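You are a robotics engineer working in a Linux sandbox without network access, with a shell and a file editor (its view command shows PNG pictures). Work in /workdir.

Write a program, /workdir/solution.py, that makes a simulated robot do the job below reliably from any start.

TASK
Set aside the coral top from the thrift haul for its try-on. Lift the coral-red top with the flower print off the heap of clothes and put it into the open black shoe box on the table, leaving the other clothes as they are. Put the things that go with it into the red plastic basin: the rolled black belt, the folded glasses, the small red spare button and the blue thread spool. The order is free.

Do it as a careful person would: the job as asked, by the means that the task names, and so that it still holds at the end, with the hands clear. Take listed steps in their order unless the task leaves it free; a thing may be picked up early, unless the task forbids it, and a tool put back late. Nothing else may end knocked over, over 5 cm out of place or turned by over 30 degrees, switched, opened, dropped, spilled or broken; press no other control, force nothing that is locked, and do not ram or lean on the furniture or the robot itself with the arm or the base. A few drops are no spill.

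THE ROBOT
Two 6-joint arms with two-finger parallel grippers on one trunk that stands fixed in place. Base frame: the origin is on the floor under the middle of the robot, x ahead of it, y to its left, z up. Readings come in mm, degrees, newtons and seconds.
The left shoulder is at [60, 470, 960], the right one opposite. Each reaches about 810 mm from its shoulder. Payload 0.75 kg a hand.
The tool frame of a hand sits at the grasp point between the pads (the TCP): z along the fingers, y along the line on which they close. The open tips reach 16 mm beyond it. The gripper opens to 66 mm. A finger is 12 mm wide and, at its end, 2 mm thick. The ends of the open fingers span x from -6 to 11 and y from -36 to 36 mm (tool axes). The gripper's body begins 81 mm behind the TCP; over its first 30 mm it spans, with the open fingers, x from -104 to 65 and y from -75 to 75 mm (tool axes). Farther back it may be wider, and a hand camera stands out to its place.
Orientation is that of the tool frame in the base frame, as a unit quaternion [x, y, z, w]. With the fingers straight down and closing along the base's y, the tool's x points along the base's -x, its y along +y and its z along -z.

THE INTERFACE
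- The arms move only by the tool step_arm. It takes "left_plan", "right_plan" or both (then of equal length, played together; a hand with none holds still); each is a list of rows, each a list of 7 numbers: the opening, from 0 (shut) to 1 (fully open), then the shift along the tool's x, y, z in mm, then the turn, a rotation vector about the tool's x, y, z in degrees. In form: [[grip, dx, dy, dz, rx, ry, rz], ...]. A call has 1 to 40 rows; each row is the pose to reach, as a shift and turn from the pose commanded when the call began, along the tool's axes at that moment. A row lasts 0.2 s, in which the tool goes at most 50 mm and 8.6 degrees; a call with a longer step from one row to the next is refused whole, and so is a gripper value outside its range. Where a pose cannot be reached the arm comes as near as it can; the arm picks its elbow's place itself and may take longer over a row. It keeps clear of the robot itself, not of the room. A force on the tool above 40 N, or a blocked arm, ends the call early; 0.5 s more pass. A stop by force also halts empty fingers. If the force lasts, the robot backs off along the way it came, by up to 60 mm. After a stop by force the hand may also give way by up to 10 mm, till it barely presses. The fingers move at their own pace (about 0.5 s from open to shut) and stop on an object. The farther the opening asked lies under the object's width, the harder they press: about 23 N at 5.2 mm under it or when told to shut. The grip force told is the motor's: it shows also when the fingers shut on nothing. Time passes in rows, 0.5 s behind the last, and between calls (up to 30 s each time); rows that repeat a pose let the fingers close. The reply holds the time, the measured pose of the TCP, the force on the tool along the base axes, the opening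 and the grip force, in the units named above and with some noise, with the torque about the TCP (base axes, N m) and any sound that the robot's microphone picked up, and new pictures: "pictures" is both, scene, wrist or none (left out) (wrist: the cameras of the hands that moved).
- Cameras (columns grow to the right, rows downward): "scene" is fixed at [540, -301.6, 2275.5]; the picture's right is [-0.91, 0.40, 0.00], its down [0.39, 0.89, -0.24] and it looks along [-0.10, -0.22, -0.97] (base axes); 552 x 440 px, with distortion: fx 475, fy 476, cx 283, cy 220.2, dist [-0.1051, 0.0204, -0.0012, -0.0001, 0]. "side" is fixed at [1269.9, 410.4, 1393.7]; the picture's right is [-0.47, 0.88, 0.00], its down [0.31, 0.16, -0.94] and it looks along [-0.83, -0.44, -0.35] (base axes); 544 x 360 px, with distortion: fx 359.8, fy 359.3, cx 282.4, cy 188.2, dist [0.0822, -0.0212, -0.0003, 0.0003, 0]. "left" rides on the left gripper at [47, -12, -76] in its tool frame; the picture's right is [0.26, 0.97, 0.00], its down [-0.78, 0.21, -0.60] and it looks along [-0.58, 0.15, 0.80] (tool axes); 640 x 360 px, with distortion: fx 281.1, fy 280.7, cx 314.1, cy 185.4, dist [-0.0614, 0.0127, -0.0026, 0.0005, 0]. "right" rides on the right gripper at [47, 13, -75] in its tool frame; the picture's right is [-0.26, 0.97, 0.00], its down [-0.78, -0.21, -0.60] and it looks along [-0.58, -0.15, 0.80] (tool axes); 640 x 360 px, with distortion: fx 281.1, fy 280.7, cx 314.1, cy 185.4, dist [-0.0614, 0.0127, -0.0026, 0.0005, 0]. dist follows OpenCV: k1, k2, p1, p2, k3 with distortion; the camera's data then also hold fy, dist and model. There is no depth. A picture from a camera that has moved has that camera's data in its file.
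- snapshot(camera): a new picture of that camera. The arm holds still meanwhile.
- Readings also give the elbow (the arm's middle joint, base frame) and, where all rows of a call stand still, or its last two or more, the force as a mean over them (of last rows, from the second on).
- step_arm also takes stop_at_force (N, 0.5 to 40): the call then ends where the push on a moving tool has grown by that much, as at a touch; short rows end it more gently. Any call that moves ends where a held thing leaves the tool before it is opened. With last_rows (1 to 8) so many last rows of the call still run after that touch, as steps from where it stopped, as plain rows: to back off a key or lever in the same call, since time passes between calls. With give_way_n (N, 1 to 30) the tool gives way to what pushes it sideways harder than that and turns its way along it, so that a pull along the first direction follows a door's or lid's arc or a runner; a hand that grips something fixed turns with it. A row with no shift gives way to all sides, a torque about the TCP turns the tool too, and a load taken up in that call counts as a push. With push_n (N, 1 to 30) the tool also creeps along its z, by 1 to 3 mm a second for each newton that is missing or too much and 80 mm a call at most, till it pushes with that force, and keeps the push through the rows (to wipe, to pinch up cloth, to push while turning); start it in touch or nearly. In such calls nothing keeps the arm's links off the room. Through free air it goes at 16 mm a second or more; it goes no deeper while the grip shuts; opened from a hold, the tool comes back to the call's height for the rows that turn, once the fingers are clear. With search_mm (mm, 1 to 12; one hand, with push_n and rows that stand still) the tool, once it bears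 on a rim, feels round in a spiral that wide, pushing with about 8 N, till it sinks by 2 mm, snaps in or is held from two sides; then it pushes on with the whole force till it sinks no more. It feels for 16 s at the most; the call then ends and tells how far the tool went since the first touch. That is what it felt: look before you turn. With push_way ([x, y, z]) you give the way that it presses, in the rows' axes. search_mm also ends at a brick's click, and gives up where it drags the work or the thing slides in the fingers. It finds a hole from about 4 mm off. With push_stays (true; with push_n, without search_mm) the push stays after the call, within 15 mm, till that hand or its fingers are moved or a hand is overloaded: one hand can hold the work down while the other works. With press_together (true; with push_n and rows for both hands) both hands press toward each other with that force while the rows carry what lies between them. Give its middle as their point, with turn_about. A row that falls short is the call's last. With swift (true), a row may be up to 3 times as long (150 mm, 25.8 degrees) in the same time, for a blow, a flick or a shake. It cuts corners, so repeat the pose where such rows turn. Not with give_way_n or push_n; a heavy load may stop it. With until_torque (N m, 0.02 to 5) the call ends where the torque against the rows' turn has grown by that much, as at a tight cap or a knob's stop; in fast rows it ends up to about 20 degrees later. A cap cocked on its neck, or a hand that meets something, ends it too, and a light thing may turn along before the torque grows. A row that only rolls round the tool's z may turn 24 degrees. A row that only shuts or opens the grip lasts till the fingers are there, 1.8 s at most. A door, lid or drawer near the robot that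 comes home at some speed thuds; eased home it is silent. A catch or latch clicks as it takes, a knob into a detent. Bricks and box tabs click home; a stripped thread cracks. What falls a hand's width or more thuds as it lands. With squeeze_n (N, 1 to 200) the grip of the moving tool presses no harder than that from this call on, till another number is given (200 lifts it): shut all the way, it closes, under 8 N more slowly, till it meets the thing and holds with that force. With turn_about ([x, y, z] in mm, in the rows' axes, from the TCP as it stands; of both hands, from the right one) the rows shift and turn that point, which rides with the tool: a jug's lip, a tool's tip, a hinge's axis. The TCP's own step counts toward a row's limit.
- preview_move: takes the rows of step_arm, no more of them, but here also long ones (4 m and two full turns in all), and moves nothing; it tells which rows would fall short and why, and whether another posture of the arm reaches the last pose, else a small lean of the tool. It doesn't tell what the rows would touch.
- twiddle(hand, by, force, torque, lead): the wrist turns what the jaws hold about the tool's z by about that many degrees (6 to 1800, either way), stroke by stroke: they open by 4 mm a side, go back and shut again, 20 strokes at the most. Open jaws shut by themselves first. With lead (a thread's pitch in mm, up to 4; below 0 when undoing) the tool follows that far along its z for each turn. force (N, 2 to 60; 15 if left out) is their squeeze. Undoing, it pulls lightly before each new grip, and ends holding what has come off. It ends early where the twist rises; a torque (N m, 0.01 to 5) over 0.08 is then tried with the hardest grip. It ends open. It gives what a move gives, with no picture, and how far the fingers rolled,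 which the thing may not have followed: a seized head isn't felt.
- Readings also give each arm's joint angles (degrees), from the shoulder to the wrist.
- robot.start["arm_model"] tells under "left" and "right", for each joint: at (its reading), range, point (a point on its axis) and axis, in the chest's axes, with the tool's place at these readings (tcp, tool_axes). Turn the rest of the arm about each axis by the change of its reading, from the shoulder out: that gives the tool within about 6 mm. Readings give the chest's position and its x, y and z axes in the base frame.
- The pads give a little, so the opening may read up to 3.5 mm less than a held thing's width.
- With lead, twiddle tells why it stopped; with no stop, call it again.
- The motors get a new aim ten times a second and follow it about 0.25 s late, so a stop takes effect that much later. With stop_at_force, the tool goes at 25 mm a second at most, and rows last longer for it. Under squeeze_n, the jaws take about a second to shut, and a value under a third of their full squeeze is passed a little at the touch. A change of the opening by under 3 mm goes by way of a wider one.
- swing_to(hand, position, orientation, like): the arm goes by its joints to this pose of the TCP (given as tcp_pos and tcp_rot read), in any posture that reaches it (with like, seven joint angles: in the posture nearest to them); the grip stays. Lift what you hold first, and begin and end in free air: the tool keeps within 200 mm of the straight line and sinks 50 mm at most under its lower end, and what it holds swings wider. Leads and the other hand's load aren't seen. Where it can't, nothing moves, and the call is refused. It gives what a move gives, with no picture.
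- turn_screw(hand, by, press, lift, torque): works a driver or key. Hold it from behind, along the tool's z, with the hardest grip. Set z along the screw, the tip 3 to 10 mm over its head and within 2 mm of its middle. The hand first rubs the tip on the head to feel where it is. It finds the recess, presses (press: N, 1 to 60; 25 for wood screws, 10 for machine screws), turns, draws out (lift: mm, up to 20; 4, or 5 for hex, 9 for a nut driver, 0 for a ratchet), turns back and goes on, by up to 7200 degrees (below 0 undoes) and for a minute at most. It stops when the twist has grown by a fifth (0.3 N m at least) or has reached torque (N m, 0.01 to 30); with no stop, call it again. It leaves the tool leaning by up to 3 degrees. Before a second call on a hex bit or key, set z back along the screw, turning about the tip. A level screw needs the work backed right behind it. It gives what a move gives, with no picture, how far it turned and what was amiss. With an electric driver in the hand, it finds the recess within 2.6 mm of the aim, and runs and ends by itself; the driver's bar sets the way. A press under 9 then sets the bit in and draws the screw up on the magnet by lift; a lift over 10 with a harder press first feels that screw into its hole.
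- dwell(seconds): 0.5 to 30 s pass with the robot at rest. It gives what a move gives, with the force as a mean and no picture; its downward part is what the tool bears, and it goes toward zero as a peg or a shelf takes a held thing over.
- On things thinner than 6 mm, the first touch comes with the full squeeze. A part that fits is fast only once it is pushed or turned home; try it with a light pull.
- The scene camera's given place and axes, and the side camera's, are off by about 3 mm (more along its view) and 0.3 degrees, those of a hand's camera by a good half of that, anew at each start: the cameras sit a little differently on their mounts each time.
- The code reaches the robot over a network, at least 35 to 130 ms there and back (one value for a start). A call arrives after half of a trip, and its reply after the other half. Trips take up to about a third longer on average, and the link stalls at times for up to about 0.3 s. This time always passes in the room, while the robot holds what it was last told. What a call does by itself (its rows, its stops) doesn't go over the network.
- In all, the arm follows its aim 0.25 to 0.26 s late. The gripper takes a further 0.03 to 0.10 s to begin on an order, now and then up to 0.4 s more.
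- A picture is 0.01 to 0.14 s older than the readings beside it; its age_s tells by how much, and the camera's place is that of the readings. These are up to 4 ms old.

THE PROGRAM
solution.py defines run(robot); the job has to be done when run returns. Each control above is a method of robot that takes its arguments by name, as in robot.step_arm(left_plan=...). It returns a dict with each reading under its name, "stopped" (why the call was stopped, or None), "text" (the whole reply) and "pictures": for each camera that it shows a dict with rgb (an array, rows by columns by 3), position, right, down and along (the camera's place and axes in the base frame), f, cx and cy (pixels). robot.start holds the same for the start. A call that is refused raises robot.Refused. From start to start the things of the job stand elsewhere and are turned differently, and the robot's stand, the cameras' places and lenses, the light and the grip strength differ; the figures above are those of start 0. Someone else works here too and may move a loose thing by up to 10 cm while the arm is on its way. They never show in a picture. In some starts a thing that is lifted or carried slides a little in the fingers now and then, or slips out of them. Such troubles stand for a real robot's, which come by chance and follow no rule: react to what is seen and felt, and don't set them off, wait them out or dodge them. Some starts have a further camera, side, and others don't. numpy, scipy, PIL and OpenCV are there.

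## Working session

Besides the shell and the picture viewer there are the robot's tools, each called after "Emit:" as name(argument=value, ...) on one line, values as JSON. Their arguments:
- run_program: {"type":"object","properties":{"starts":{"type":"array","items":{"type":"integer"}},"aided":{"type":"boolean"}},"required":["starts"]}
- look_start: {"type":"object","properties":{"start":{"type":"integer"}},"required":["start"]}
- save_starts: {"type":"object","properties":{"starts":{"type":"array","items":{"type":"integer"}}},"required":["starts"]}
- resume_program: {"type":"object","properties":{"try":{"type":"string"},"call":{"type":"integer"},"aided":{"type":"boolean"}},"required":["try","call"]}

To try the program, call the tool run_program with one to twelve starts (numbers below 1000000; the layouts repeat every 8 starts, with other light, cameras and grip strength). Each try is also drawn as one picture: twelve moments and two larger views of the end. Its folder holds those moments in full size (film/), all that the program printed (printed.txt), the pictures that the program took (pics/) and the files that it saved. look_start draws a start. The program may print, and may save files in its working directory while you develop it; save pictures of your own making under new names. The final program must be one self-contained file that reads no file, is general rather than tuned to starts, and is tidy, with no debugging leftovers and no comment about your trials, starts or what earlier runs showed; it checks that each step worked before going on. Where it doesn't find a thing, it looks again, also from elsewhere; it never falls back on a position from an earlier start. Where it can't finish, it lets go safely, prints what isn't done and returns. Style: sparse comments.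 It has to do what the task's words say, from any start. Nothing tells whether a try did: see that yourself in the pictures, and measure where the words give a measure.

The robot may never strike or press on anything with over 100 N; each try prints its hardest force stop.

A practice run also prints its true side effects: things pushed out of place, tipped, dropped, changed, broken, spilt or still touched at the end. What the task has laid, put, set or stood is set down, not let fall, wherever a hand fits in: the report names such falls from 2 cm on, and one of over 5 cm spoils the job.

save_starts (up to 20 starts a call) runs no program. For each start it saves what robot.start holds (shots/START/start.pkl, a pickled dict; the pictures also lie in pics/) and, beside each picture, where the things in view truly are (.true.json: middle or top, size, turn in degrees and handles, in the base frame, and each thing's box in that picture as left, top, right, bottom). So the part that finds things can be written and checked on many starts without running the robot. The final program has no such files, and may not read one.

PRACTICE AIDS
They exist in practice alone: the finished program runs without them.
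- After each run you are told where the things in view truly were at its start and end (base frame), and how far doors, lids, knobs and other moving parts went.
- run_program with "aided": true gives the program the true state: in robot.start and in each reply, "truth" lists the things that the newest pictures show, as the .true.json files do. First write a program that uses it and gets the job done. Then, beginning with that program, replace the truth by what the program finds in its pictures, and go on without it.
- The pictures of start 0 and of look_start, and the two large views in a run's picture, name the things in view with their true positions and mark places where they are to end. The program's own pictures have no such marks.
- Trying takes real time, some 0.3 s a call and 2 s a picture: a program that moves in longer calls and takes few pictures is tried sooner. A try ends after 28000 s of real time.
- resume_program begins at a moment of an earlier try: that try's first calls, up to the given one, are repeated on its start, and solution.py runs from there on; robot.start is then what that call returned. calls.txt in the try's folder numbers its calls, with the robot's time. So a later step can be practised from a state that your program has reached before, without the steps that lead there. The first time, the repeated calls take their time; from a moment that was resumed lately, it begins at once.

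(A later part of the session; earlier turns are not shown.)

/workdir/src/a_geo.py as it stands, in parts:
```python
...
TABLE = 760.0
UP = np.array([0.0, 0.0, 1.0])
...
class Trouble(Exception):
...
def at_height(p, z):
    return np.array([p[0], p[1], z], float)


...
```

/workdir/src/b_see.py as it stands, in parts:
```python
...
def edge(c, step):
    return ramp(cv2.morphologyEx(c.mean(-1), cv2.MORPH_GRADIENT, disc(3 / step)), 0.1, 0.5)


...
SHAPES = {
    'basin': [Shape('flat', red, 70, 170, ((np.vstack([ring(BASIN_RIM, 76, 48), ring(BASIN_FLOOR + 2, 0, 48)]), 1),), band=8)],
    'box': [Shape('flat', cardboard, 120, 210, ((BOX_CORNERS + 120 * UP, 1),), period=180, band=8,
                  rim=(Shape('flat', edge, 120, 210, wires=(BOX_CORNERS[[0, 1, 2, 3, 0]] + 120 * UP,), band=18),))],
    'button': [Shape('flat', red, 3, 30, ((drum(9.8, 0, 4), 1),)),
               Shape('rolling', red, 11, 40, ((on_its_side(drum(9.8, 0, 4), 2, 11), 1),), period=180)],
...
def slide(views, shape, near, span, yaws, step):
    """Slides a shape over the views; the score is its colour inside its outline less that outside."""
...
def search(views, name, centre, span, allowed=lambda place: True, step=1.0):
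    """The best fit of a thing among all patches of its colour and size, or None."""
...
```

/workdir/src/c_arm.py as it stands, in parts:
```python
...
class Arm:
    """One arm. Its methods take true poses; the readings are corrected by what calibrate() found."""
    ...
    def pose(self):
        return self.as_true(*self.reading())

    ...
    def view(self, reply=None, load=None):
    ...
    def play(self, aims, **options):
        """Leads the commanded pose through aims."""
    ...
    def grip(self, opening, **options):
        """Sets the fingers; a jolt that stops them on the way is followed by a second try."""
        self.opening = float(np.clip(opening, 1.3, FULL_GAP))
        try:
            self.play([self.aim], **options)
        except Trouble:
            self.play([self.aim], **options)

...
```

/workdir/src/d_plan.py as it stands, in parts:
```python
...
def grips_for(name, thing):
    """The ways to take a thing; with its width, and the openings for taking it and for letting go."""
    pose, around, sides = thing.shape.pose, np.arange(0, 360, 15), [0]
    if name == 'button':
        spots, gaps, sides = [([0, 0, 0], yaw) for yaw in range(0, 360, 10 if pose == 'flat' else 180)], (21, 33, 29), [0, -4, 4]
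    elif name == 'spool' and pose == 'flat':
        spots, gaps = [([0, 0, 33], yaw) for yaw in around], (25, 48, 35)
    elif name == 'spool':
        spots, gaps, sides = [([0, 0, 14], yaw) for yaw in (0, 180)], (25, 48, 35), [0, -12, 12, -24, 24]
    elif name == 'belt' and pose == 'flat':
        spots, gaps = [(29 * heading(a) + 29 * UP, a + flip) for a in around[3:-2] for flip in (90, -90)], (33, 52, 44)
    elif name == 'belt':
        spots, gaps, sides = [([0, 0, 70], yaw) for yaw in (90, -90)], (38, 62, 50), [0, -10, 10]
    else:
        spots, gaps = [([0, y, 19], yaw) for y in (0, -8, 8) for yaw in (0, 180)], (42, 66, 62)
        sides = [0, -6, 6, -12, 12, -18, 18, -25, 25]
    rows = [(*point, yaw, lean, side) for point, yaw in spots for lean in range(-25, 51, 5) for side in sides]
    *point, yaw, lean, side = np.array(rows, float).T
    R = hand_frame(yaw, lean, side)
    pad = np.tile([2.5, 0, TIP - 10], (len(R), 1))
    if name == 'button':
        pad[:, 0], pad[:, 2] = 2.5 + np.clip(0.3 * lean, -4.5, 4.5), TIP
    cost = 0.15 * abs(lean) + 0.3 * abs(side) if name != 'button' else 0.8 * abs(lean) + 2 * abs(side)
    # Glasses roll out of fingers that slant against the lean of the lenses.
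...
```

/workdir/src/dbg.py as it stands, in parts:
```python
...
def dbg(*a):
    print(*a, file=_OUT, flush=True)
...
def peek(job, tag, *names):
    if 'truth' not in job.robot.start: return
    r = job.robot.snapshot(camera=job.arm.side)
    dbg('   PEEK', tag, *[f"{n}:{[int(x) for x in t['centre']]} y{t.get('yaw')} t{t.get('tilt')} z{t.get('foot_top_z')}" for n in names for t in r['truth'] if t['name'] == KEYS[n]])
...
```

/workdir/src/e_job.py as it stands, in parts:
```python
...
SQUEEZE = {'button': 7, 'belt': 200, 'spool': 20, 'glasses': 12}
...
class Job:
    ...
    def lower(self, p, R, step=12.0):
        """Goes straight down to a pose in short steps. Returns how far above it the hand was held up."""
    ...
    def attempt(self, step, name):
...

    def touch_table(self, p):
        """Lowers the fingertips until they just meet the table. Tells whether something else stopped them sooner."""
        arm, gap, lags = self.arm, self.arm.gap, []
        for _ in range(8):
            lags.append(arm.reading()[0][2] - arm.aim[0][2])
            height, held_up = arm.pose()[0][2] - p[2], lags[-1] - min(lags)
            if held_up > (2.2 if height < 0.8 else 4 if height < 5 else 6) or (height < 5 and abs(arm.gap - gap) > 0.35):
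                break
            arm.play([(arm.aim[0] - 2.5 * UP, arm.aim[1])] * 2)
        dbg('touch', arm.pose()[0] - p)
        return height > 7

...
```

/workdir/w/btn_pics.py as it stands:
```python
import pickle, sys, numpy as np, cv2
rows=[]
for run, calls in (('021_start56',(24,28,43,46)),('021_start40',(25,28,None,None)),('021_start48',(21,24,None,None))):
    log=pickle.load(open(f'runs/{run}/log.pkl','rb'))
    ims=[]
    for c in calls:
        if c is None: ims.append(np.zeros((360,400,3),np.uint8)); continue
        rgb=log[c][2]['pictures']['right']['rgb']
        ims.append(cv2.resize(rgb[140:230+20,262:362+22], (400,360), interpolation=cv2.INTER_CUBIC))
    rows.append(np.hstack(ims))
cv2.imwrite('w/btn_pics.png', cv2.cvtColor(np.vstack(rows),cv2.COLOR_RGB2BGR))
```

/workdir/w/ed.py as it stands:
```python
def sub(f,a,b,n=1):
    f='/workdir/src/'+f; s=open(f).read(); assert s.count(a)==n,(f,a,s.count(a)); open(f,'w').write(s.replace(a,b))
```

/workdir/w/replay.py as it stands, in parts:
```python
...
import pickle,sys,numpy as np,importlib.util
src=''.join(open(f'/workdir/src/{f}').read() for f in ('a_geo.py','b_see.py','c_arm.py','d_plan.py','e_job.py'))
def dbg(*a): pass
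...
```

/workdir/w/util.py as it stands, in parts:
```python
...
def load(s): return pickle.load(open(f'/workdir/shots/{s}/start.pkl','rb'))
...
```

View /workdir/w/btn_pics.png

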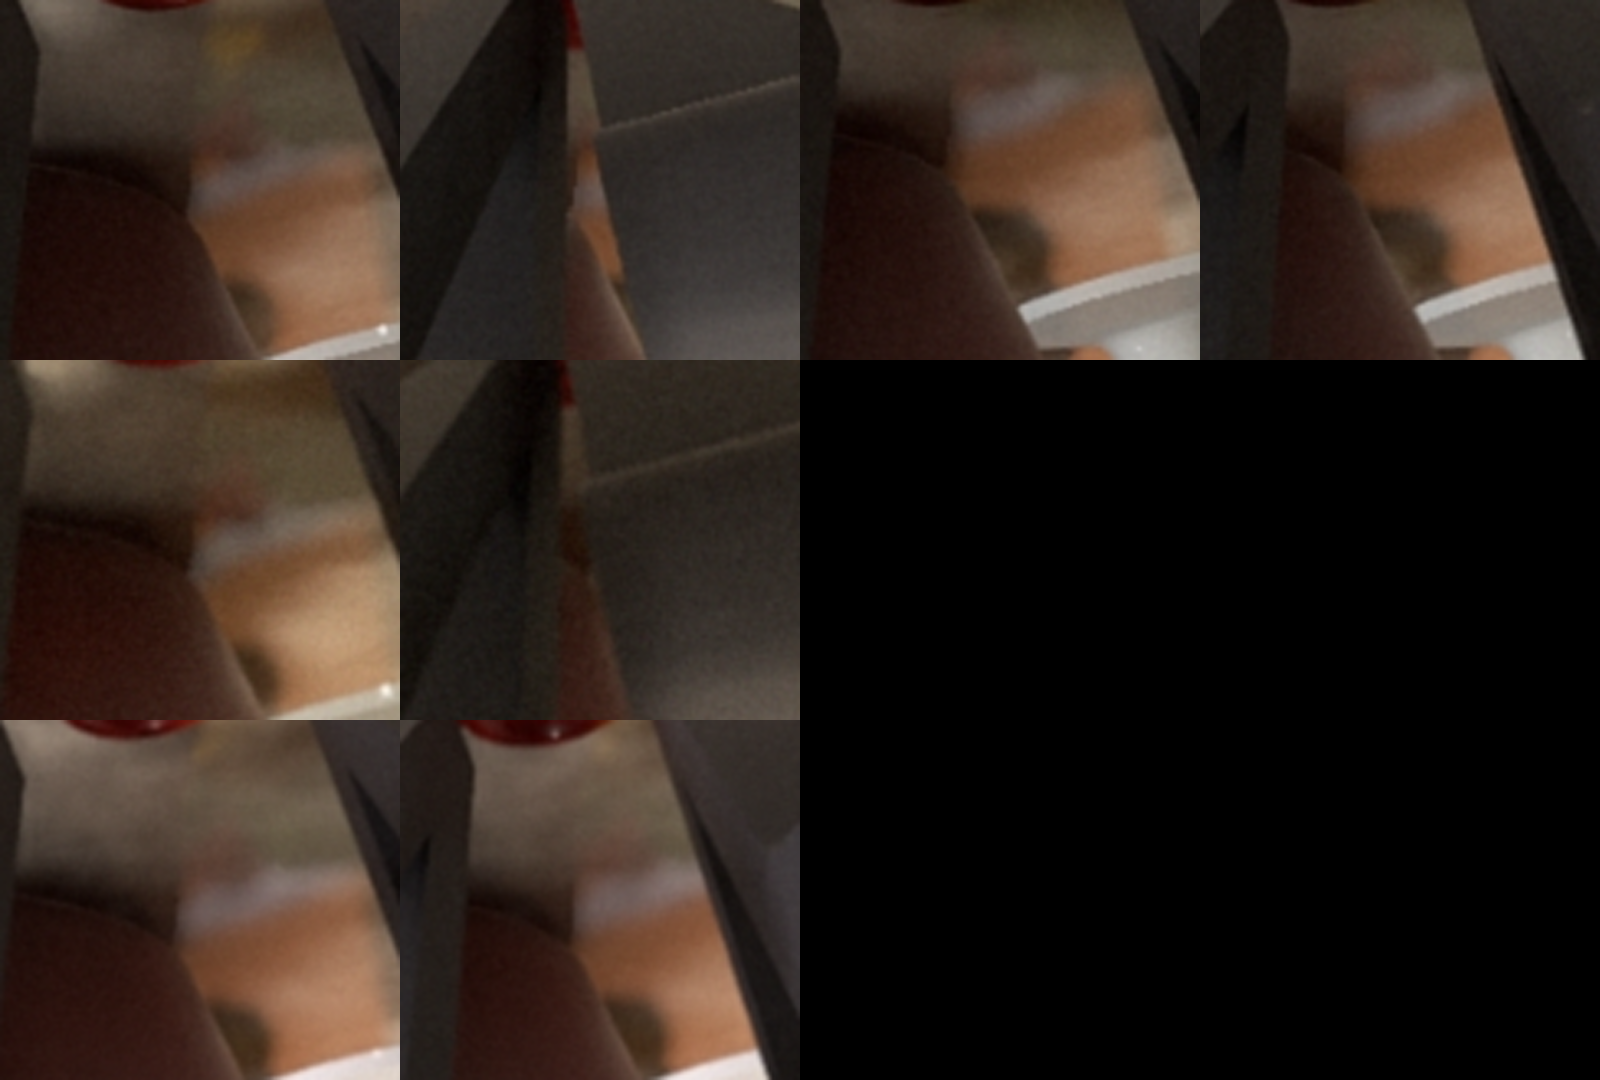

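```bash
cd /workdir && sed -i 's/rgb\[140:230+20,262:362+22\]/rgb[70:180,252:374]/' w/btn_pics.py && python3 w/btn_pics.py && cat > w/btn_stats.py <<'EOF'
import pickle, sys, glob, re, numpy as np, cv2
sys.path.insert(0,'.')
src=''.join(open('src/'+f).read() for f in ('a_geo.py','b_see.py','c_arm.py','d_plan.py'))
exec(src)
np.set_printoptions(suppress=True, precision=1, linewidth=200)
class Rb: pass
for d in sorted(glob.glob('runs/01[5-9]_start*')+glob.glob('runs/02*_start*')):
    try: L=open(d+'/out.txt').read().split('\n'); log=None
    except: continue
    for i,l in enumerate(L):
        if 'PEEK before grip button' in l:
            n=int(re.search(r'#(\d+)',L[i-1]).group(1))
            if log is None:
                try: log=pickle.load(open(d+'/log.pkl','rb')); cal=pickle.load(open(d+'/cal.pkl','rb'))
                except: break
            side=log[n][1]['camera']; rb=Rb(); rb.start=log[0][2]
            arm=Arm(rb,side); arm.error,arm.tone,arm.mount=cal[side]
            k=n
            while log[k][0]=='snapshot': k-=1
            arm.reply={**log[k][2],'pictures':log[n][2]['pictures']}
            p,R=arm.pose(); v=arm.view()
            near=at_height(p+R@[2.5,0,16],TABLE)
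            f=slide([v],SHAPES['button'][0],near,12,[0],0.5)
            loc=(f.place+2*UP-p)@R
            m=re.search(r'\[(-?\d+), (-?\d+), (-?\d+)\]',l); tr=np.array([float(x)+0.0 for x in m.groups()]) if m else np.zeros(3)
            gaps=[re.search(r'g=([\d.]+)',x).group(1) for x in L[i+1:i+5] if 'g=' in x]
            ok='FAIL' if any('button: ' in x for x in L[i:i+9]) else 'ok'
            lean=np.degrees(np.arctan2(-R[2,0],-R[2,2])); sd=np.degrees(np.arcsin(R[2,1]))
            print(d[5:],ok,'lean %.0f side %.0f'%(-lean,sd),'seen',loc,'%.2f'%f.score,'true',(tr-p)@R,gaps)
EOF
python3 w/btn_stats.py
```

```text
Traceback (most recent call last):
  File "/workdir/w/btn_stats.py", line 17, in <module>
    arm=Arm(rb,side); arm.error,arm.tone,arm.mount=cal[side]
                      ^^^^^^^^^^^^^^^^^^^^^^^^^^^^
ValueError: not enough values to unpack (expected 3, got 2)
```

View /workdir/w/btn_pics.png

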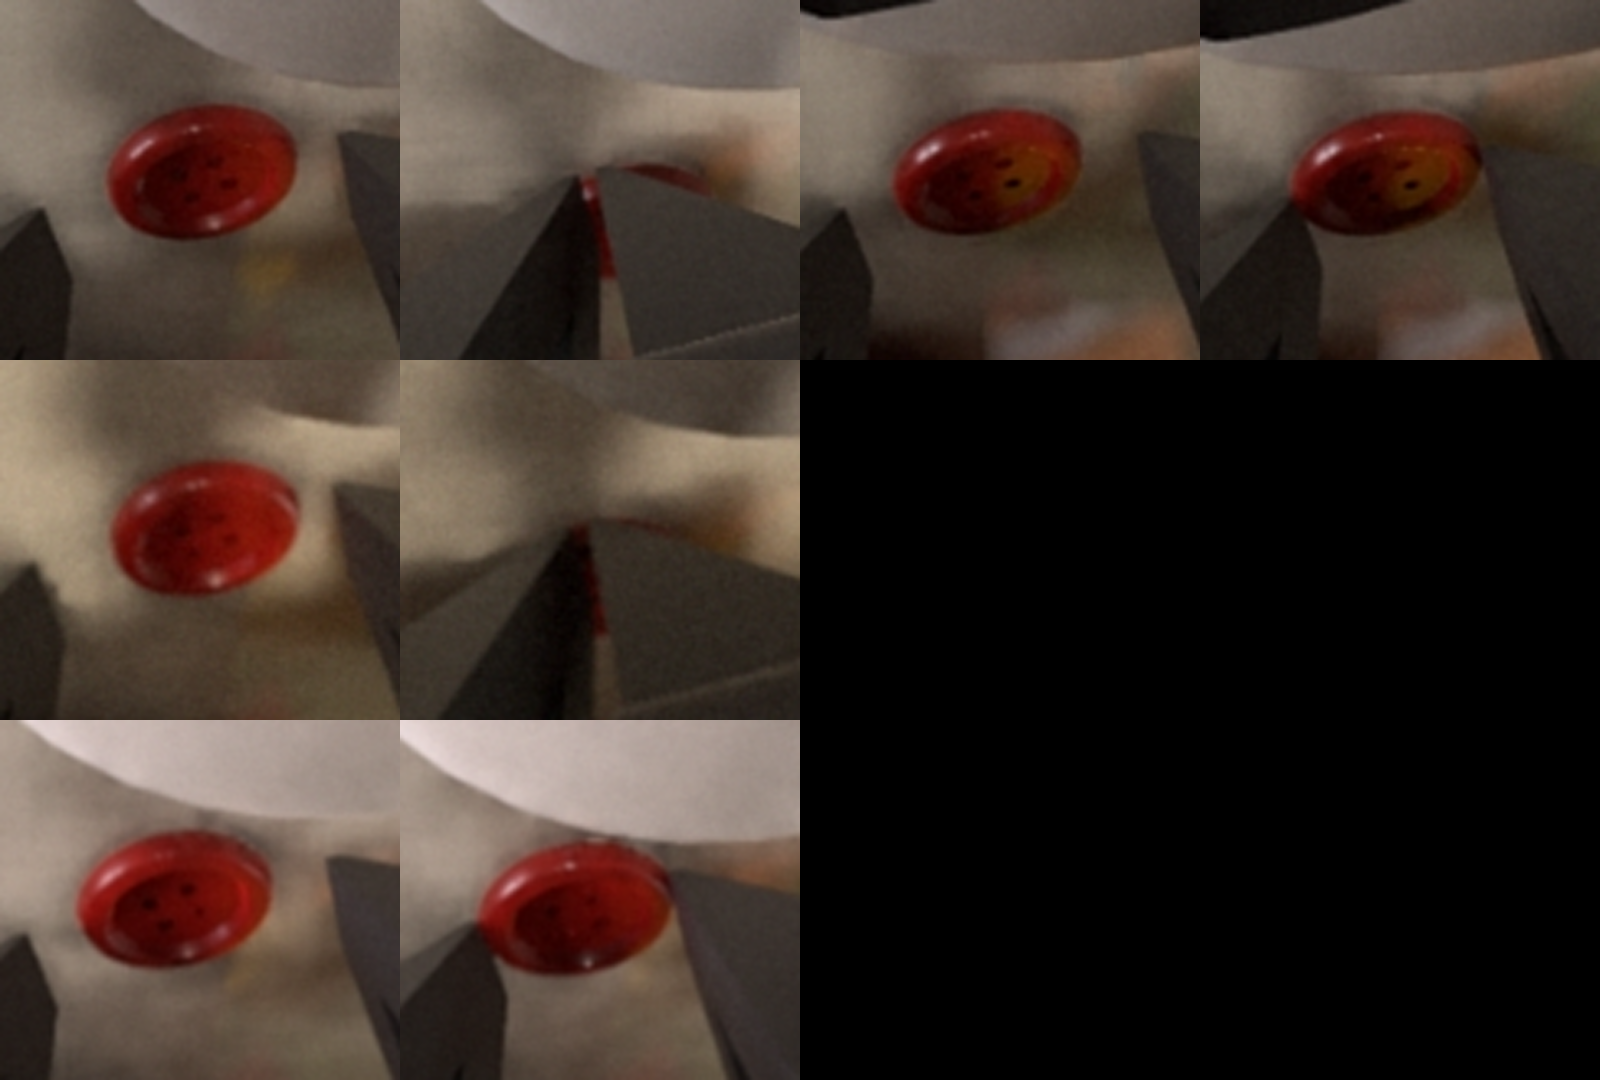

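```bash
cd /workdir && cat > w/btn_stats.py <<'EOF'
import glob, re
for d in sorted(glob.glob('runs/01[3-9]_start*')+glob.glob('runs/02*_start*')):
    try: L=open(d+'/out.txt').read().split('\n')
    except: continue
    for i,l in enumerate(L):
        if 'PEEK before grip button' in l:
            gaps=[re.search(r'g=([\d./]+)',x).group(1)+('S' if 'STOP' in x else '') for x in L[i+1:i+4] if 'g=' in x]
            k=max(j for j in range(i) if L[j].startswith('touch'))
            pre=[re.search(r'lag=[-\d]+,[-\d]+,([-\d]+)',x).group(1)+'|'+re.search(r'F=[-\d]+,[-\d]+,([-\d]+)',x).group(1)+'|'+re.search(r'g=([\d./]+)',x).group(1) for x in L[k-3:k] if 'lag=' in x]
            ok='FAIL' if any(x.startswith('button: ') for x in L[i:i+9]) else 'ok'
            t=[re.search(r' t(\d+) z',x).group(1) for x in L[i+1:i+9] if 'PEEK lifted button' in x or 'PEEK gripped button' in x]
            print(d[5:],ok,L[k][6:],pre,gaps,t)
EOF
python3 w/btn_stats.py
```

```text
013_start3 FAIL [ 2.8  0.5 -2. ] ['1|5|32.0/0', '4|9|1', '8|16|4'] ['3S', '0'] []
013_start3 FAIL [-0.7 -0.2 -1.9] ['-4|4|32.0/0', '-2|8|32.0/0', '3|18|32.8/2'] ['20.2/33S', '0'] []
013_start3 FAIL [-0.1  1.4 -2. ] ['-3|4|31.7/0', '1|11|32.0/1', '6|20|32.4/2'] ['20.2/33S', '32.8/0'] []
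014_start0 FAIL [1.5 1.5 0.9] ['-3|4|32.9/0', '1|6|1', '3|8|2'] ['1'] ['0']
015_start0 FAIL [ 0.7  0.4 -0.1] ['-4|2|0', '-3|4|1', '1|6|1'] ['27.8/3'] ['0', '0']
015_start0 ok [-0.   0.6  0.1] ['0|4|1', '1|4|2', '1|6|32.9/0'] ['20.9/4'] ['3', '3']
015_start3 FAIL [ 0.2  0.1 -1.6] ['4|5|3', '3|7|32.8/0', '5|15|33.8/3'] ['30.2/4'] ['0']
015_start3 ok [ 1.9  0.4 -2.4] ['-0|5|33.1/0', '0|6|0', '5|9|5'] ['2'] ['1', '1']
015_start5 FAIL [ 0.4 -1.1  2.1] ['5|9|33.7/1', '10|13|1', '13|17|2'] ['2'] ['0']
015_start5 FAIL [ 1.8 -1.6  2.3] ['5|10|2', '8|12|4', '11|13|5'] ['3'] ['0', '0']
015_start5 FAIL [0.8 0.1 2.2] ['2|7|34.0/1', '5|9|34.0/2', '8|12|34.8/2'] ['31.1/4'] ['0']
015_start7 ok [ 1.9 -0.1  3.4] ['-1|4|0', '-0|7|1', '-0|5|33.0/0'] ['23.4/3'] ['0', '1']
016_start1 ok [-0.1 -0.5 -4.7] ['2|3|3', '1|6|0', '3|12|33.4/1'] ['21.2/6', '21.2/6'] ['0', '1']
016_start2 ok [ 2.2 -0.1  3.1] ['2|6|33.0/0', '4|12|1', '7|7|5'] ['5', '5'] ['2', '2']
016_start4 ok [1.1 0.7 1.1] ['-0|4|0', '0|4|33.0/0', '3|8|0'] ['0', '0'] ['0', '1']
016_start5 ok [ 2.1 -0.6  3. ] ['3|5|2', '1|6|32.9/0', '3|7|0'] ['1', '1'] ['3', '3']
016_start6 ok [1.3 0.3 0.3] ['5|5|2', '4|6|32.8/0', '5|7|1'] ['1', '1'] ['1', '1']
016_start7 ok [ 0.8 -0.1  2.6] ['-1|4|0', '1|5|0', '4|9|1'] ['1', '1'] ['0', '1']
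017_start7 FAIL [ 3.  -0.2  3.2] ['-2|4|33.0/0', '-0|7|33.3/0', '-26|-6|33.0/0'] ['20.1/0', '2.1/0'] ['0']
017_start7 ok [ 0.7 -0.4  2. ] ['-0|4|0', '2|7|1', '4|11|1'] ['1', '1'] ['0', '0']
018_start10 ok [-0.   0.9  2.7] ['3|6|33.0/0', '5|10|0', '7|13|0'] ['1', '1'] ['0', '0']
018_start11 ok [ 2.3  0.4 -0. ] ['2|5|0', '2|6|33.0/0', '4|11|0'] ['1', '1'] ['0', '1']
018_start13 FAIL [ 1.1  0.7 -4.5] ['4|5|2', '6|6|2', '7|7|4'] ['3', '3'] ['90']
018_start14 ok [ 0.6 -0.2  3.1] ['1|6|33.0/0', '3|8|33.1/1', '6|12|0'] ['0', '0'] ['0', '1']
018_start15 ok [0.8 0.5 2.9] ['-1|6|1', '1|7|1', '4|10|1'] ['2', '2'] ['5', '6']
018_start20 ok [-2.  -0.  -1.4] ['0|5|1', '1|5|2', '3|10|2'] ['2', '2'] ['0', '0']
018_start24 ok [-0.2  0.   0.5] ['-2|4|33.0/0', '-2|5|33.0/0', '0|7|33.3/1'] ['1', '0'] ['4', '3']
018_start9 FAIL [ 0.7 -0.   6.2] ['2|12|32.5/0', '4|17|32.1/0', '7|21|31.8/0'] ['24.6/0S', '0S'] []
018_start9 ok [1.3 1.  6.1] ['9|12|4', '11|17|4', '13|20|4'] ['4', '4'] ['0', '0']
019_start13 ok [0.9 0.6 0.1] ['4|5|1', '5|6|1', '7|9|1'] ['3', '3'] ['1', '0']
019_start20 ok [ 2.8  1.  -0. ] ['-1|4|33.1/0', '1|6|1', '2|8|1'] ['1', '1'] ['2', '3']
019_start27 ok [ 0.4 -1.1 -0.3] ['5|6|2', '7|9|2', '10|12|3'] ['3', '3'] ['0', '0']
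019_start9 ok [0.4 0.1 0.3] ['2|6|3', '4|11|3', '7|15|3'] ['2', '2'] ['0', '1']
020_start32 FAIL [0.7 1.9 1.7] ['-3|5|33.1/0', '-0|4|1', '-1|6|0'] ['1S', '21.1/2S'] []
021_start36 ok [ 1.4  1.  -0.2] ['3|5|2', '4|7|2', '7|12|2'] ['3', '2'] ['0', '0']
021_start37 ok [ 0.7  1.  -0. ] ['4|6|2', '5|6|2', '7|10|3'] ['1', '1'] ['0', '0']
021_start38 ok [ 1.  -0.  -0.6] ['3|5|2', '5|6|4', '7|11|4'] ['2', '2'] ['0', '0']
021_start39 ok [0.6 0.1 0.5] ['1|5|0', '1|6|33.2/0', '3|8|1'] ['1', '1'] ['6', '6']
021_start40 FAIL [-1.8  2.6  0.8] ['-4|3|33.0/0', '-4|4|33.0/0', '-4|5|33.0/0'] ['20.0/0', '1.9/0'] ['0']
021_start40 ok [-1.8 -0.7  0. ] ['-0|4|2', '0|4|1', '0|5|1'] ['1', '1'] ['7', '6']
021_start41 ok [-1.8 -0.6  0.4] ['1|5|0', '2|8|1', '5|12|1'] ['1', '1'] ['0', '1']
021_start42 ok [ 0.6  0.3 -0.7] ['2|5|1', '2|8|2', '5|12|2'] ['2', '2'] ['2', '2']
021_start45 ok [-0.4 -0.1  0.3] ['3|6|3', '3|5|2', '4|9|2'] ['1', '1'] ['4', '5']
021_start47 ok [-1.8 -0.   0.4] ['3|5|2', '1|6|1', '3|6|1'] ['1', '1'] ['6', '6']
021_start48 ok [ 0.1 -0.1  0.7] ['-3|4|0', '-2|5|0', '-2|6|0'] ['0', '1'] ['1', '1']
021_start50 ok [ 0.6  0.2 -0.3] ['3|5|2', '4|7|3', '7|10|3'] ['3', '3'] ['0', '0']
021_start56 FAIL [-0.8  0.3  0.3] ['2|4|1', '2|6|1', '4|8|1'] ['2S', '1', '1'] ['0']
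021_start56 ok [0.6 0.3 0.6] ['-8|4|32.9/0', '-7|4|32.9/0', '-6|6|33.3/0'] ['21.1/3', '21.1/6'] ['0', '0']
```

```bash
cd /workdir && sed -i "s/r'g=(/r' g=(/g; s/01\[3-9\]/01[6-9]/" w/btn_stats.py && python3 w/btn_stats.py
```

```text
016_start1 ok [-0.1 -0.5 -4.7] ['2|3|33.0/0', '1|6|33.0/0', '3|12|33.4/1'] ['21.2/6', '21.2/6'] ['0', '1']
016_start2 ok [ 2.2 -0.1  3.1] ['2|6|33.0/0', '4|12|33.0/0', '7|7|32.8/0'] ['21.3/5', '21.3/4'] ['2', '2']
016_start4 ok [1.1 0.7 1.1] ['-0|4|33.0/0', '0|4|33.0/0', '3|8|33.0/0'] ['21.1/4', '20.9/6'] ['0', '1']
016_start5 ok [ 2.1 -0.6  3. ] ['3|5|32.9/0', '1|6|32.9/0', '3|7|33.3/1'] ['21.5/4', '21.1/6'] ['3', '3']
016_start6 ok [1.3 0.3 0.3] ['5|5|33.1/0', '4|6|32.8/0', '5|7|33.3/1'] ['21.8/4', '21.2/6'] ['1', '1']
016_start7 ok [ 0.8 -0.1  2.6] ['-1|4|33.0/0', '1|5|33.0/1', '4|9|33.6/2'] ['21.3/4', '21.3/7'] ['0', '1']
017_start7 FAIL [ 3.  -0.2  3.2] ['-2|4|33.0/0', '-0|7|33.3/0', '-26|-6|33.0/0'] ['20.1/0', '2.1/0'] ['0']
017_start7 ok [ 0.7 -0.4  2. ] ['-0|4|33.0/0', '2|7|33.0/0', '4|11|33.3/1'] ['21.6/4', '21.0/5'] ['0', '0']
018_start10 ok [-0.   0.9  2.7] ['3|6|33.0/0', '5|10|33.0/0', '7|13|33.0/0'] ['21.4/5', '21.4/5'] ['0', '0']
018_start11 ok [ 2.3  0.4 -0. ] ['2|5|33.0/0', '2|6|33.0/0', '4|11|33.3/1'] ['21.6/3', '21.1/5'] ['0', '1']
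018_start13 FAIL [ 1.1  0.7 -4.5] ['4|5|32.9/0', '6|6|32.9/0', '7|7|33.3/0'] ['20.0/0', '2.6/26'] ['90']
018_start14 ok [ 0.6 -0.2  3.1] ['1|6|33.0/0', '3|8|33.1/1', '6|12|33.5/2'] ['21.2/7', '21.2/7'] ['0', '1']
018_start15 ok [0.8 0.5 2.9] ['-1|6|32.9/0', '1|7|32.9/0', '4|10|33.5/1'] ['21.3/5', '21.2/6'] ['5', '6']
018_start20 ok [-2.  -0.  -1.4] ['0|5|33.1/0', '1|5|33.1/0', '3|10|33.1/0'] ['21.3/4', '20.9/7'] ['0', '0']
018_start24 ok [-0.2  0.   0.5] ['-2|4|33.0/0', '-2|5|33.0/0', '0|7|33.3/1'] ['21.3/4', '21.0/6'] ['4', '3']
018_start9 FAIL [ 0.7 -0.   6.2] ['2|12|32.5/0', '4|17|32.1/0', '7|21|31.8/0'] ['24.6/0S', '21.1/2S'] []
018_start9 ok [1.3 1.  6.1] ['9|12|33.0/0', '11|17|33.3/1', '13|20|33.5/1'] ['23.4/7', '23.0/5'] ['0', '0']
019_start13 ok [0.9 0.6 0.1] ['4|5|32.9/0', '5|6|32.9/1', '7|9|33.3/1'] ['20.7/10', '21.1/8'] ['1', '0']
019_start20 ok [ 2.8  1.  -0. ] ['-1|4|33.1/0', '1|6|33.1/0', '2|8|33.1/0'] ['21.3/5', '21.3/5'] ['2', '3']
019_start27 ok [ 0.4 -1.1 -0.3] ['5|6|32.9/0', '7|9|32.9/0', '10|12|32.5/0'] ['21.0/6', '21.0/6'] ['0', '0']
019_start9 ok [0.4 0.1 0.3] ['2|6|33.0/0', '4|11|33.1/0', '7|15|33.1/1'] ['21.4/6', '21.4/6'] ['0', '1']
020_start32 FAIL [0.7 1.9 1.7] ['-3|5|33.1/0', '-0|4|33.1/0', '-1|6|33.1/0'] ['21.1/2S', '21.1/2S'] []
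021_start36 ok [ 1.4  1.  -0.2] ['3|5|32.9/0', '4|7|32.9/0', '7|12|32.9/0'] ['21.8/4', '21.8/4'] ['0', '0']
021_start37 ok [ 0.7  1.  -0. ] ['4|6|33.1/0', '5|6|33.1/0', '7|10|33.3/1'] ['22.3/4', '21.2/5'] ['0', '0']
021_start38 ok [ 1.  -0.  -0.6] ['3|5|33.1/0', '5|6|32.8/0', '7|11|33.1/2'] ['21.4/4', '21.1/6'] ['0', '0']
021_start39 ok [0.6 0.1 0.5] ['1|5|32.9/0', '1|6|33.2/0', '3|8|33.6/1'] ['21.3/6', '21.3/6'] ['6', '6']
021_start40 FAIL [-1.8  2.6  0.8] ['-4|3|33.0/0', '-4|4|33.0/0', '-4|5|33.0/0'] ['20.0/0', '1.9/0'] ['0']
021_start40 ok [-1.8 -0.7  0. ] ['-0|4|33.8/0', '0|4|33.8/0', '0|5|33.6/0'] ['21.1/8', '21.1/8'] ['7', '6']
021_start41 ok [-1.8 -0.6  0.4] ['1|5|33.1/0', '2|8|33.1/0', '5|12|33.1/0'] ['20.9/12', '20.9/6'] ['0', '1']
021_start42 ok [ 0.6  0.3 -0.7] ['2|5|33.0/0', '2|8|33.0/0', '5|12|33.0/0'] ['21.3/6', '21.3/6'] ['2', '2']
021_start45 ok [-0.4 -0.1  0.3] ['3|6|33.0/0', '3|5|33.0/0', '4|9|33.0/0'] ['21.6/4', '21.6/7'] ['4', '5']
021_start47 ok [-1.8 -0.   0.4] ['3|5|33.1/0', '1|6|33.1/0', '3|6|33.1/1'] ['21.2/4', '21.2/4'] ['6', '6']
021_start48 ok [ 0.1 -0.1  0.7] ['-3|4|33.0/0', '-2|5|33.0/0', '-2|6|33.0/0'] ['21.1/4', '20.9/6'] ['1', '1']
021_start50 ok [ 0.6  0.2 -0.3] ['3|5|33.0/0', '4|7|33.0/0', '7|10|33.0/0'] ['21.3/4', '21.3/7'] ['0', '0']
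021_start56 FAIL [-0.8  0.3  0.3] ['2|4|32.9/0', '2|6|32.9/0', '4|8|33.3/2'] ['21.1/2S', '24.8/0', '1.9/0'] ['0']
021_start56 ok [0.6 0.3 0.6] ['-8|4|32.9/0', '-7|4|32.9/0', '-6|6|33.3/0'] ['21.1/3', '21.1/6'] ['0', '0']
```

```bash
cd /workdir && cp -r src src_v6 && python3 - <<'EOF'
import sys; sys.path.insert(0,'w')
from ed import sub
sub('e_job.py', """        if name == 'button':
            if self.lower(p + 6 * UP, R) or self.touch_table(p):
                raise Trouble('the fingers met something beside it')
        elif self.lower(p, R) > (11 if name == 'belt' else 7):
            raise Trouble('the fingers came down on it')
        miss = arm.pose()[0] - p
        dbg('at grip', miss)
        peek(self, 'before grip', name)
        if name == 'button':
            with suppress(Trouble):
                arm.grip(grip.width - 0.7, squeeze_n=200)
        arm.grip(0, squeeze_n=SQUEEZE[name])
""", """        if name == 'button':
            self.feel_for(p, R, grip)
        elif self.lower(p, R) > (11 if name == 'belt' else 7):
            raise Trouble('the fingers came down on it')
        miss = arm.pose()[0] - p
        dbg('at grip', miss)
        peek(self, 'before grip', name)
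        arm.grip(0, squeeze_n=SQUEEZE[name])
""")
sub('e_job.py', """    def touch_table(self, p):
""", """    def feel_for(self, p, R, grip):
        \"\"\"Closes on a flat thing to just under its width, and does so again from lower down if the fingers miss its edge.\"\"\"
        arm, held_up = self.arm, self.lower(p + 6 * UP, R)
        for _ in range(3):
            if held_up or self.touch_table(p):
                raise Trouble('the fingers met something beside it')
            arm.opening = grip.width - 0.7
            with suppress(Trouble):
                arm.play([arm.aim], squeeze_n=200)
                if arm.gap > grip.width - 0.5:
                    return
            arm.grip(grip.opening)
        raise Trouble('the fingers do not feel it')

    def touch_table(self, p):
""")
EOF
cat > src/var.py <<'EOF'
VARIANTS = {}
DO_TOP = 0
def _only(self):
    for _ in range(3):
        if 'button' not in self.contents: self.attempt(self.pick, 'button')
        for step in (self.set_down, self.set_down, self.set_down, self.put_back):
            if self.held: self.attempt(step, 'button')
Job.fill_basin = _only
EOF
./build.sh a_geo.py b_see.py c_arm.py d_plan.py e_job.py dbg.py var.py
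```

```text
built
```

Emit:
run_program(starts=[0,8,16,24,32,40,56,7], aided=true)

```text
start 0: the program ran to its end; ended at 135 s after 63 calls; force stops 0; side effects: none; picture: runs/022_start0/film.png
truly, at the start (base frame, mm): rolled belt middle [618.0, -369.0, 779.0], turned -38.0 degrees; red plastic basin middle [573.0, -743.0, 798.0], turned -135.0 degrees; folded glasses middle [542.0, -523.0, 781.0], turned -128.0 degrees; button middle [659.0, -653.0, 762.0], turned 99.0 degrees; thread spool middle [674.0, -583.0, 781.0], turned -72.0 degrees; coral print fleece top middle [44.0, -1079.0, 850.0], its own corners (two of the hem, then the upper outer ends) [[209.0, -1053.0, 842.0], [213.0, -1072.0, 830.0], [159.0, -1101.0, 851.0], [155.0, -1085.0, 853.0]], the middle of its top edge [48.0, -1196.0, 816.0], 33% lying open; shoe box middle [334.0, -714.0, 820.0], turned -136.0 degrees
truly, at the end (base frame, mm): rolled belt middle [618.0, -369.0, 779.0], turned -38.0 degrees; red plastic basin middle [573.0, -743.0, 798.0], turned -135.0 degrees; folded glasses middle [542.0, -523.0, 781.0], turned -128.0 degrees; button middle [612.0, -741.0, 766.0], turned -166.0 degrees; thread spool middle [674.0, -583.0, 781.0], turned -72.0 degrees; coral print fleece top middle [320.0, -730.0, 796.0], its own corners (two of the hem, then the upper outer ends) [[475.0, -699.0, 767.0], [427.0, -690.0, 768.0], [385.0, -694.0, 769.0], [381.0, -688.0, 770.0]], the middle of its top edge [259.0, -766.0, 771.0], 25% lying open; shoe box middle [337.0, -713.0, 821.0], turned -136.0 degrees
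Not done: the belt into the basin, the spool into the basin, the glasses into the basin.

start 8: the program ran to its end; ended at 168 s after 85 calls; force stops 0; side effects: none; picture: runs/022_start8/film.png
truly, at the start (base frame, mm): rolled belt middle [618.0, -369.0, 779.0], turned -38.0 degrees; red plastic basin middle [573.0, -743.0, 798.0], turned -135.0 degrees; folded glasses middle [542.0, -523.0, 781.0], turned -128.0 degrees; button middle [659.0, -653.0, 762.0], turned 99.0 degrees; thread spool middle [674.0, -583.0, 781.0], turned -72.0 degrees; coral print fleece top middle [44.0, -1079.0, 850.0], its own corners (two of the hem, then the upper outer ends) [[209.0, -1053.0, 842.0], [213.0, -1072.0, 830.0], [159.0, -1101.0, 851.0], [155.0, -1085.0, 853.0]], the middle of its top edge [48.0, -1196.0, 816.0], 33% lying open; shoe box middle [334.0, -714.0, 820.0], turned -136.0 degrees
truly, at the end (base frame, mm): rolled belt middle [618.0, -369.0, 779.0], turned -38.0 degrees; red plastic basin middle [575.0, -745.0, 798.0], turned -135.0 degrees; folded glasses middle [542.0, -523.0, 781.0], turned -128.0 degrees; button middle [611.0, -743.0, 766.0], turned -169.0 degrees; thread spool middle [674.0, -583.0, 781.0], turned -72.0 degrees; coral print fleece top middle [334.0, -736.0, 799.0], its own corners (two of the hem, then the upper outer ends) [[486.0, -687.0, 787.0], [408.0, -680.0, 768.0], [392.0, -707.0, 780.0], [393.0, -695.0, 782.0]], the middle of its top edge [282.0, -779.0, 771.0], 23% lying open; shoe box middle [340.0, -714.0, 821.0], turned -136.0 degrees
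button: the fingers do not feel it
Not done: the belt into the basin, the spool into the basin, the glasses into the basin.

start 16: the program ran to its end; ended at 127 s after 61 calls; force stops 0; side effects: none; picture: runs/022_start16/film.png
truly, at the start (base frame, mm): rolled belt middle [618.0, -369.0, 779.0], turned -38.0 degrees; red plastic basin middle [573.0, -743.0, 798.0], turned -135.0 degrees; folded glasses middle [542.0, -523.0, 781.0], turned -128.0 degrees; button middle [659.0, -653.0, 762.0], turned 99.0 degrees; thread spool middle [674.0, -583.0, 781.0], turned -72.0 degrees; coral print fleece top middle [44.0, -1079.0, 850.0], its own corners (two of the hem, then the upper outer ends) [[209.0, -1053.0, 842.0], [213.0, -1072.0, 830.0], [159.0, -1101.0, 851.0], [155.0, -1085.0, 853.0]], the middle of its top edge [48.0, -1196.0, 816.0], 33% lying open; shoe box middle [335.0, -714.0, 820.0], turned -136.0 degrees
truly, at the end (base frame, mm): rolled belt middle [618.0, -369.0, 779.0], turned -38.0 degrees; red plastic basin middle [575.0, -744.0, 798.0], turned -135.0 degrees; folded glasses middle [542.0, -523.0, 781.0], turned -128.0 degrees; button middle [571.0, -784.0, 766.0], turned 83.0 degrees; thread spool middle [674.0, -583.0, 781.0], turned -72.0 degrees; coral print fleece top middle [319.0, -734.0, 798.0], its own corners (two of the hem, then the upper outer ends) [[466.0, -674.0, 793.0], [442.0, -696.0, 767.0], [399.0, -709.0, 772.0], [395.0, -698.0, 779.0]], the middle of its top edge [299.0, -761.0, 770.0], 25% lying open; shoe box middle [338.0, -714.0, 820.0], turned -136.0 degrees
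Not done: the belt into the basin, the spool into the basin, the glasses into the basin.

start 24: the program ran to its end; ended at 137 s after 62 calls; force stops 0; side effects: none; picture: runs/022_start24/film.png
truly, at the start (base frame, mm): rolled belt middle [618.0, -369.0, 779.0], turned -38.0 degrees; red plastic basin middle [573.0, -743.0, 798.0], turned -135.0 degrees; folded glasses middle [542.0, -523.0, 781.0], turned -128.0 degrees; button middle [659.0, -653.0, 762.0], turned 99.0 degrees; thread spool middle [674.0, -583.0, 781.0], turned -72.0 degrees; coral print fleece top middle [44.0, -1079.0, 850.0], its own corners (two of the hem, then the upper outer ends) [[209.0, -1053.0, 842.0], [213.0, -1072.0, 830.0], [159.0, -1101.0, 851.0], [155.0, -1085.0, 853.0]], the middle of its top edge [48.0, -1196.0, 816.0], 33% lying open; shoe box middle [334.0, -714.0, 820.0], turned -136.0 degrees
truly, at the end (base frame, mm): rolled belt middle [618.0, -369.0, 779.0], turned -38.0 degrees; red plastic basin middle [573.0, -743.0, 798.0], turned -135.0 degrees; folded glasses middle [542.0, -523.0, 781.0], turned -128.0 degrees; button middle [593.0, -774.0, 766.0], turned 145.0 degrees; thread spool middle [674.0, -583.0, 781.0], turned -72.0 degrees; coral print fleece top middle [323.0, -727.0, 798.0], its own corners (two of the hem, then the upper outer ends) [[453.0, -707.0, 767.0], [426.0, -684.0, 767.0], [385.0, -703.0, 773.0], [380.0, -695.0, 769.0]], the middle of its top edge [275.0, -768.0, 769.0], 26% lying open; shoe box middle [336.0, -714.0, 820.0], turned -136.0 degrees
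Not done: the belt into the basin, the spool into the basin, the glasses into the basin.

start 32: the program ran to its end; ended at 138 s after 64 calls; force stops 0; side effects: none; picture: runs/022_start32/film.png
truly, at the start (base frame, mm): rolled belt middle [618.0, -369.0, 779.0], turned -38.0 degrees; red plastic basin middle [573.0, -743.0, 798.0], turned -135.0 degrees; folded glasses middle [542.0, -523.0, 781.0], turned -128.0 degrees; button middle [659.0, -653.0, 762.0], turned 99.0 degrees; thread spool middle [674.0, -583.0, 781.0], turned -72.0 degrees; coral print fleece top middle [44.0, -1079.0, 850.0], its own corners (two of the hem, then the upper outer ends) [[209.0, -1053.0, 842.0], [213.0, -1072.0, 830.0], [159.0, -1101.0, 851.0], [155.0, -1085.0, 853.0]], the middle of its top edge [48.0, -1196.0, 816.0], 33% lying open; shoe box middle [334.0, -714.0, 820.0], turned -136.0 degrees
truly, at the end (base frame, mm): rolled belt middle [618.0, -369.0, 779.0], turned -38.0 degrees; red plastic basin middle [573.0, -743.0, 798.0], turned -135.0 degrees; folded glasses middle [542.0, -523.0, 781.0], turned -128.0 degrees; button middle [610.0, -740.0, 766.0], turned -170.0 degrees; thread spool middle [669.0, -581.0, 781.0], turned -67.0 degrees; coral print fleece top middle [331.0, -718.0, 796.0], its own corners (two of the hem, then the upper outer ends) [[456.0, -724.0, 776.0], [416.0, -664.0, 767.0], [398.0, -672.0, 780.0], [382.0, -665.0, 786.0]], the middle of its top edge [302.0, -746.0, 769.0], 25% lying open; shoe box middle [337.0, -714.0, 820.0], turned -136.0 degrees
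Not done: the belt into the basin, the spool into the basin, the glasses into the basin.

start 40: the program ran to its end; ended at 209 s after 97 calls; force stops 0; side effects: none; picture: runs/022_start40/film.png
truly, at the start (base frame, mm): rolled belt middle [618.0, -369.0, 779.0], turned -38.0 degrees; red plastic basin middle [573.0, -743.0, 798.0], turned -135.0 degrees; folded glasses middle [542.0, -523.0, 781.0], turned -128.0 degrees; button middle [659.0, -653.0, 762.0], turned 99.0 degrees; thread spool middle [674.0, -583.0, 781.0], turned -72.0 degrees; coral print fleece top middle [44.0, -1079.0, 850.0], its own corners (two of the hem, then the upper outer ends) [[209.0, -1053.0, 842.0], [213.0, -1072.0, 830.0], [159.0, -1101.0, 851.0], [155.0, -1085.0, 853.0]], the middle of its top edge [48.0, -1196.0, 816.0], 33% lying open; shoe box middle [334.0, -714.0, 820.0], turned -136.0 degrees
truly, at the end (base frame, mm): rolled belt middle [618.0, -369.0, 779.0], turned -38.0 degrees; red plastic basin middle [573.0, -743.0, 798.0], turned -135.0 degrees; folded glasses middle [542.0, -523.0, 781.0], turned -128.0 degrees; button middle [669.0, -668.0, 762.0], turned 86.0 degrees; thread spool middle [674.0, -583.0, 781.0], turned -72.0 degrees; coral print fleece top middle [318.0, -722.0, 798.0], its own corners (two of the hem, then the upper outer ends) [[427.0, -661.0, 767.0], [270.0, -799.0, 837.0], [197.0, -783.0, 785.0], [375.0, -669.0, 768.0]], the middle of its top edge [257.0, -711.0, 769.0], 28% lying open; shoe box middle [336.0, -713.0, 820.0], turned -136.0 degrees
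button: the fingers do not feel it
button: the fingers do not feel it
button: the hand has no way to it
Not done: the button into the basin, the belt into the basin, the spool into the basin, the glasses into the basin.

start 56: the program ran to its end; ended at 163 s after 83 calls; force stops 0; side effects: none; picture: runs/022_start56/film.png
truly, at the start (base frame, mm): rolled belt middle [618.0, -369.0, 779.0], turned -38.0 degrees; red plastic basin middle [573.0, -743.0, 798.0], turned -135.0 degrees; folded glasses middle [542.0, -523.0, 781.0], turned -128.0 degrees; button middle [659.0, -653.0, 762.0], turned 99.0 degrees; thread spool middle [674.0, -583.0, 781.0], turned -72.0 degrees; coral print fleece top middle [44.0, -1079.0, 850.0], its own corners (two of the hem, then the upper outer ends) [[209.0, -1053.0, 842.0], [213.0, -1072.0, 830.0], [159.0, -1101.0, 851.0], [155.0, -1085.0, 853.0]], the middle of its top edge [48.0, -1196.0, 816.0], 33% lying open; shoe box middle [334.0, -714.0, 820.0], turned -136.0 degrees
truly, at the end (base frame, mm): rolled belt middle [618.0, -369.0, 779.0], turned -38.0 degrees; red plastic basin middle [576.0, -747.0, 798.0], turned -135.0 degrees; folded glasses middle [542.0, -523.0, 781.0], turned -128.0 degrees; button middle [605.0, -771.0, 766.0], turned 133.0 degrees; thread spool middle [674.0, -583.0, 781.0], turned -72.0 degrees; coral print fleece top middle [326.0, -727.0, 801.0], its own corners (two of the hem, then the upper outer ends) [[480.0, -707.0, 790.0], [424.0, -690.0, 769.0], [389.0, -696.0, 776.0], [377.0, -677.0, 775.0]], the middle of its top edge [293.0, -758.0, 774.0], 25% lying open; shoe box middle [340.0, -716.0, 824.0], turned -136.0 degrees
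button: stopped in row 5 (right hand): the held thing left the tool; the commanded pose is now the measured one
Not done: the belt into the basin, the spool into the basin, the glasses into the basin.

start 7: the program ran to its end; ended at 136 s after 63 calls; force stops 0; side effects: none; picture: runs/022_start7/film.png
truly, at the start (base frame, mm): rolled belt middle [582.0, -432.0, 779.0], turned -24.0 degrees; red plastic basin middle [573.0, -743.0, 798.0], turned -135.0 degrees; folded glasses middle [460.0, -530.0, 781.0], turned 136.0 degrees; button middle [656.0, -637.0, 762.0], turned 33.0 degrees; thread spool middle [664.0, -520.0, 781.0], turned 166.0 degrees; coral print fleece top middle [44.0, -1079.0, 850.0], its own corners (two of the hem, then the upper outer ends) [[209.0, -1053.0, 842.0], [213.0, -1072.0, 830.0], [159.0, -1101.0, 851.0], [155.0, -1085.0, 853.0]], the middle of its top edge [48.0, -1196.0, 816.0], 33% lying open; shoe box middle [335.0, -714.0, 820.0], turned -136.0 degrees
truly, at the end (base frame, mm): rolled belt middle [582.0, -432.0, 779.0], turned -24.0 degrees; red plastic basin middle [573.0, -744.0, 798.0], turned -136.0 degrees; folded glasses middle [460.0, -530.0, 781.0], turned 136.0 degrees; button middle [592.0, -777.0, 766.0], turned -61.0 degrees; thread spool middle [664.0, -520.0, 781.0], turned 166.0 degrees; coral print fleece top middle [323.0, -727.0, 796.0], its own corners (two of the hem, then the upper outer ends) [[476.0, -696.0, 767.0], [440.0, -695.0, 767.0], [398.0, -707.0, 772.0], [387.0, -692.0, 768.0]], the middle of its top edge [280.0, -762.0, 770.0], 25% lying open; shoe box middle [337.0, -713.0, 821.0], turned -136.0 degrees
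Not done: the belt into the basin, the spool into the basin, the glasses into the basin.
```

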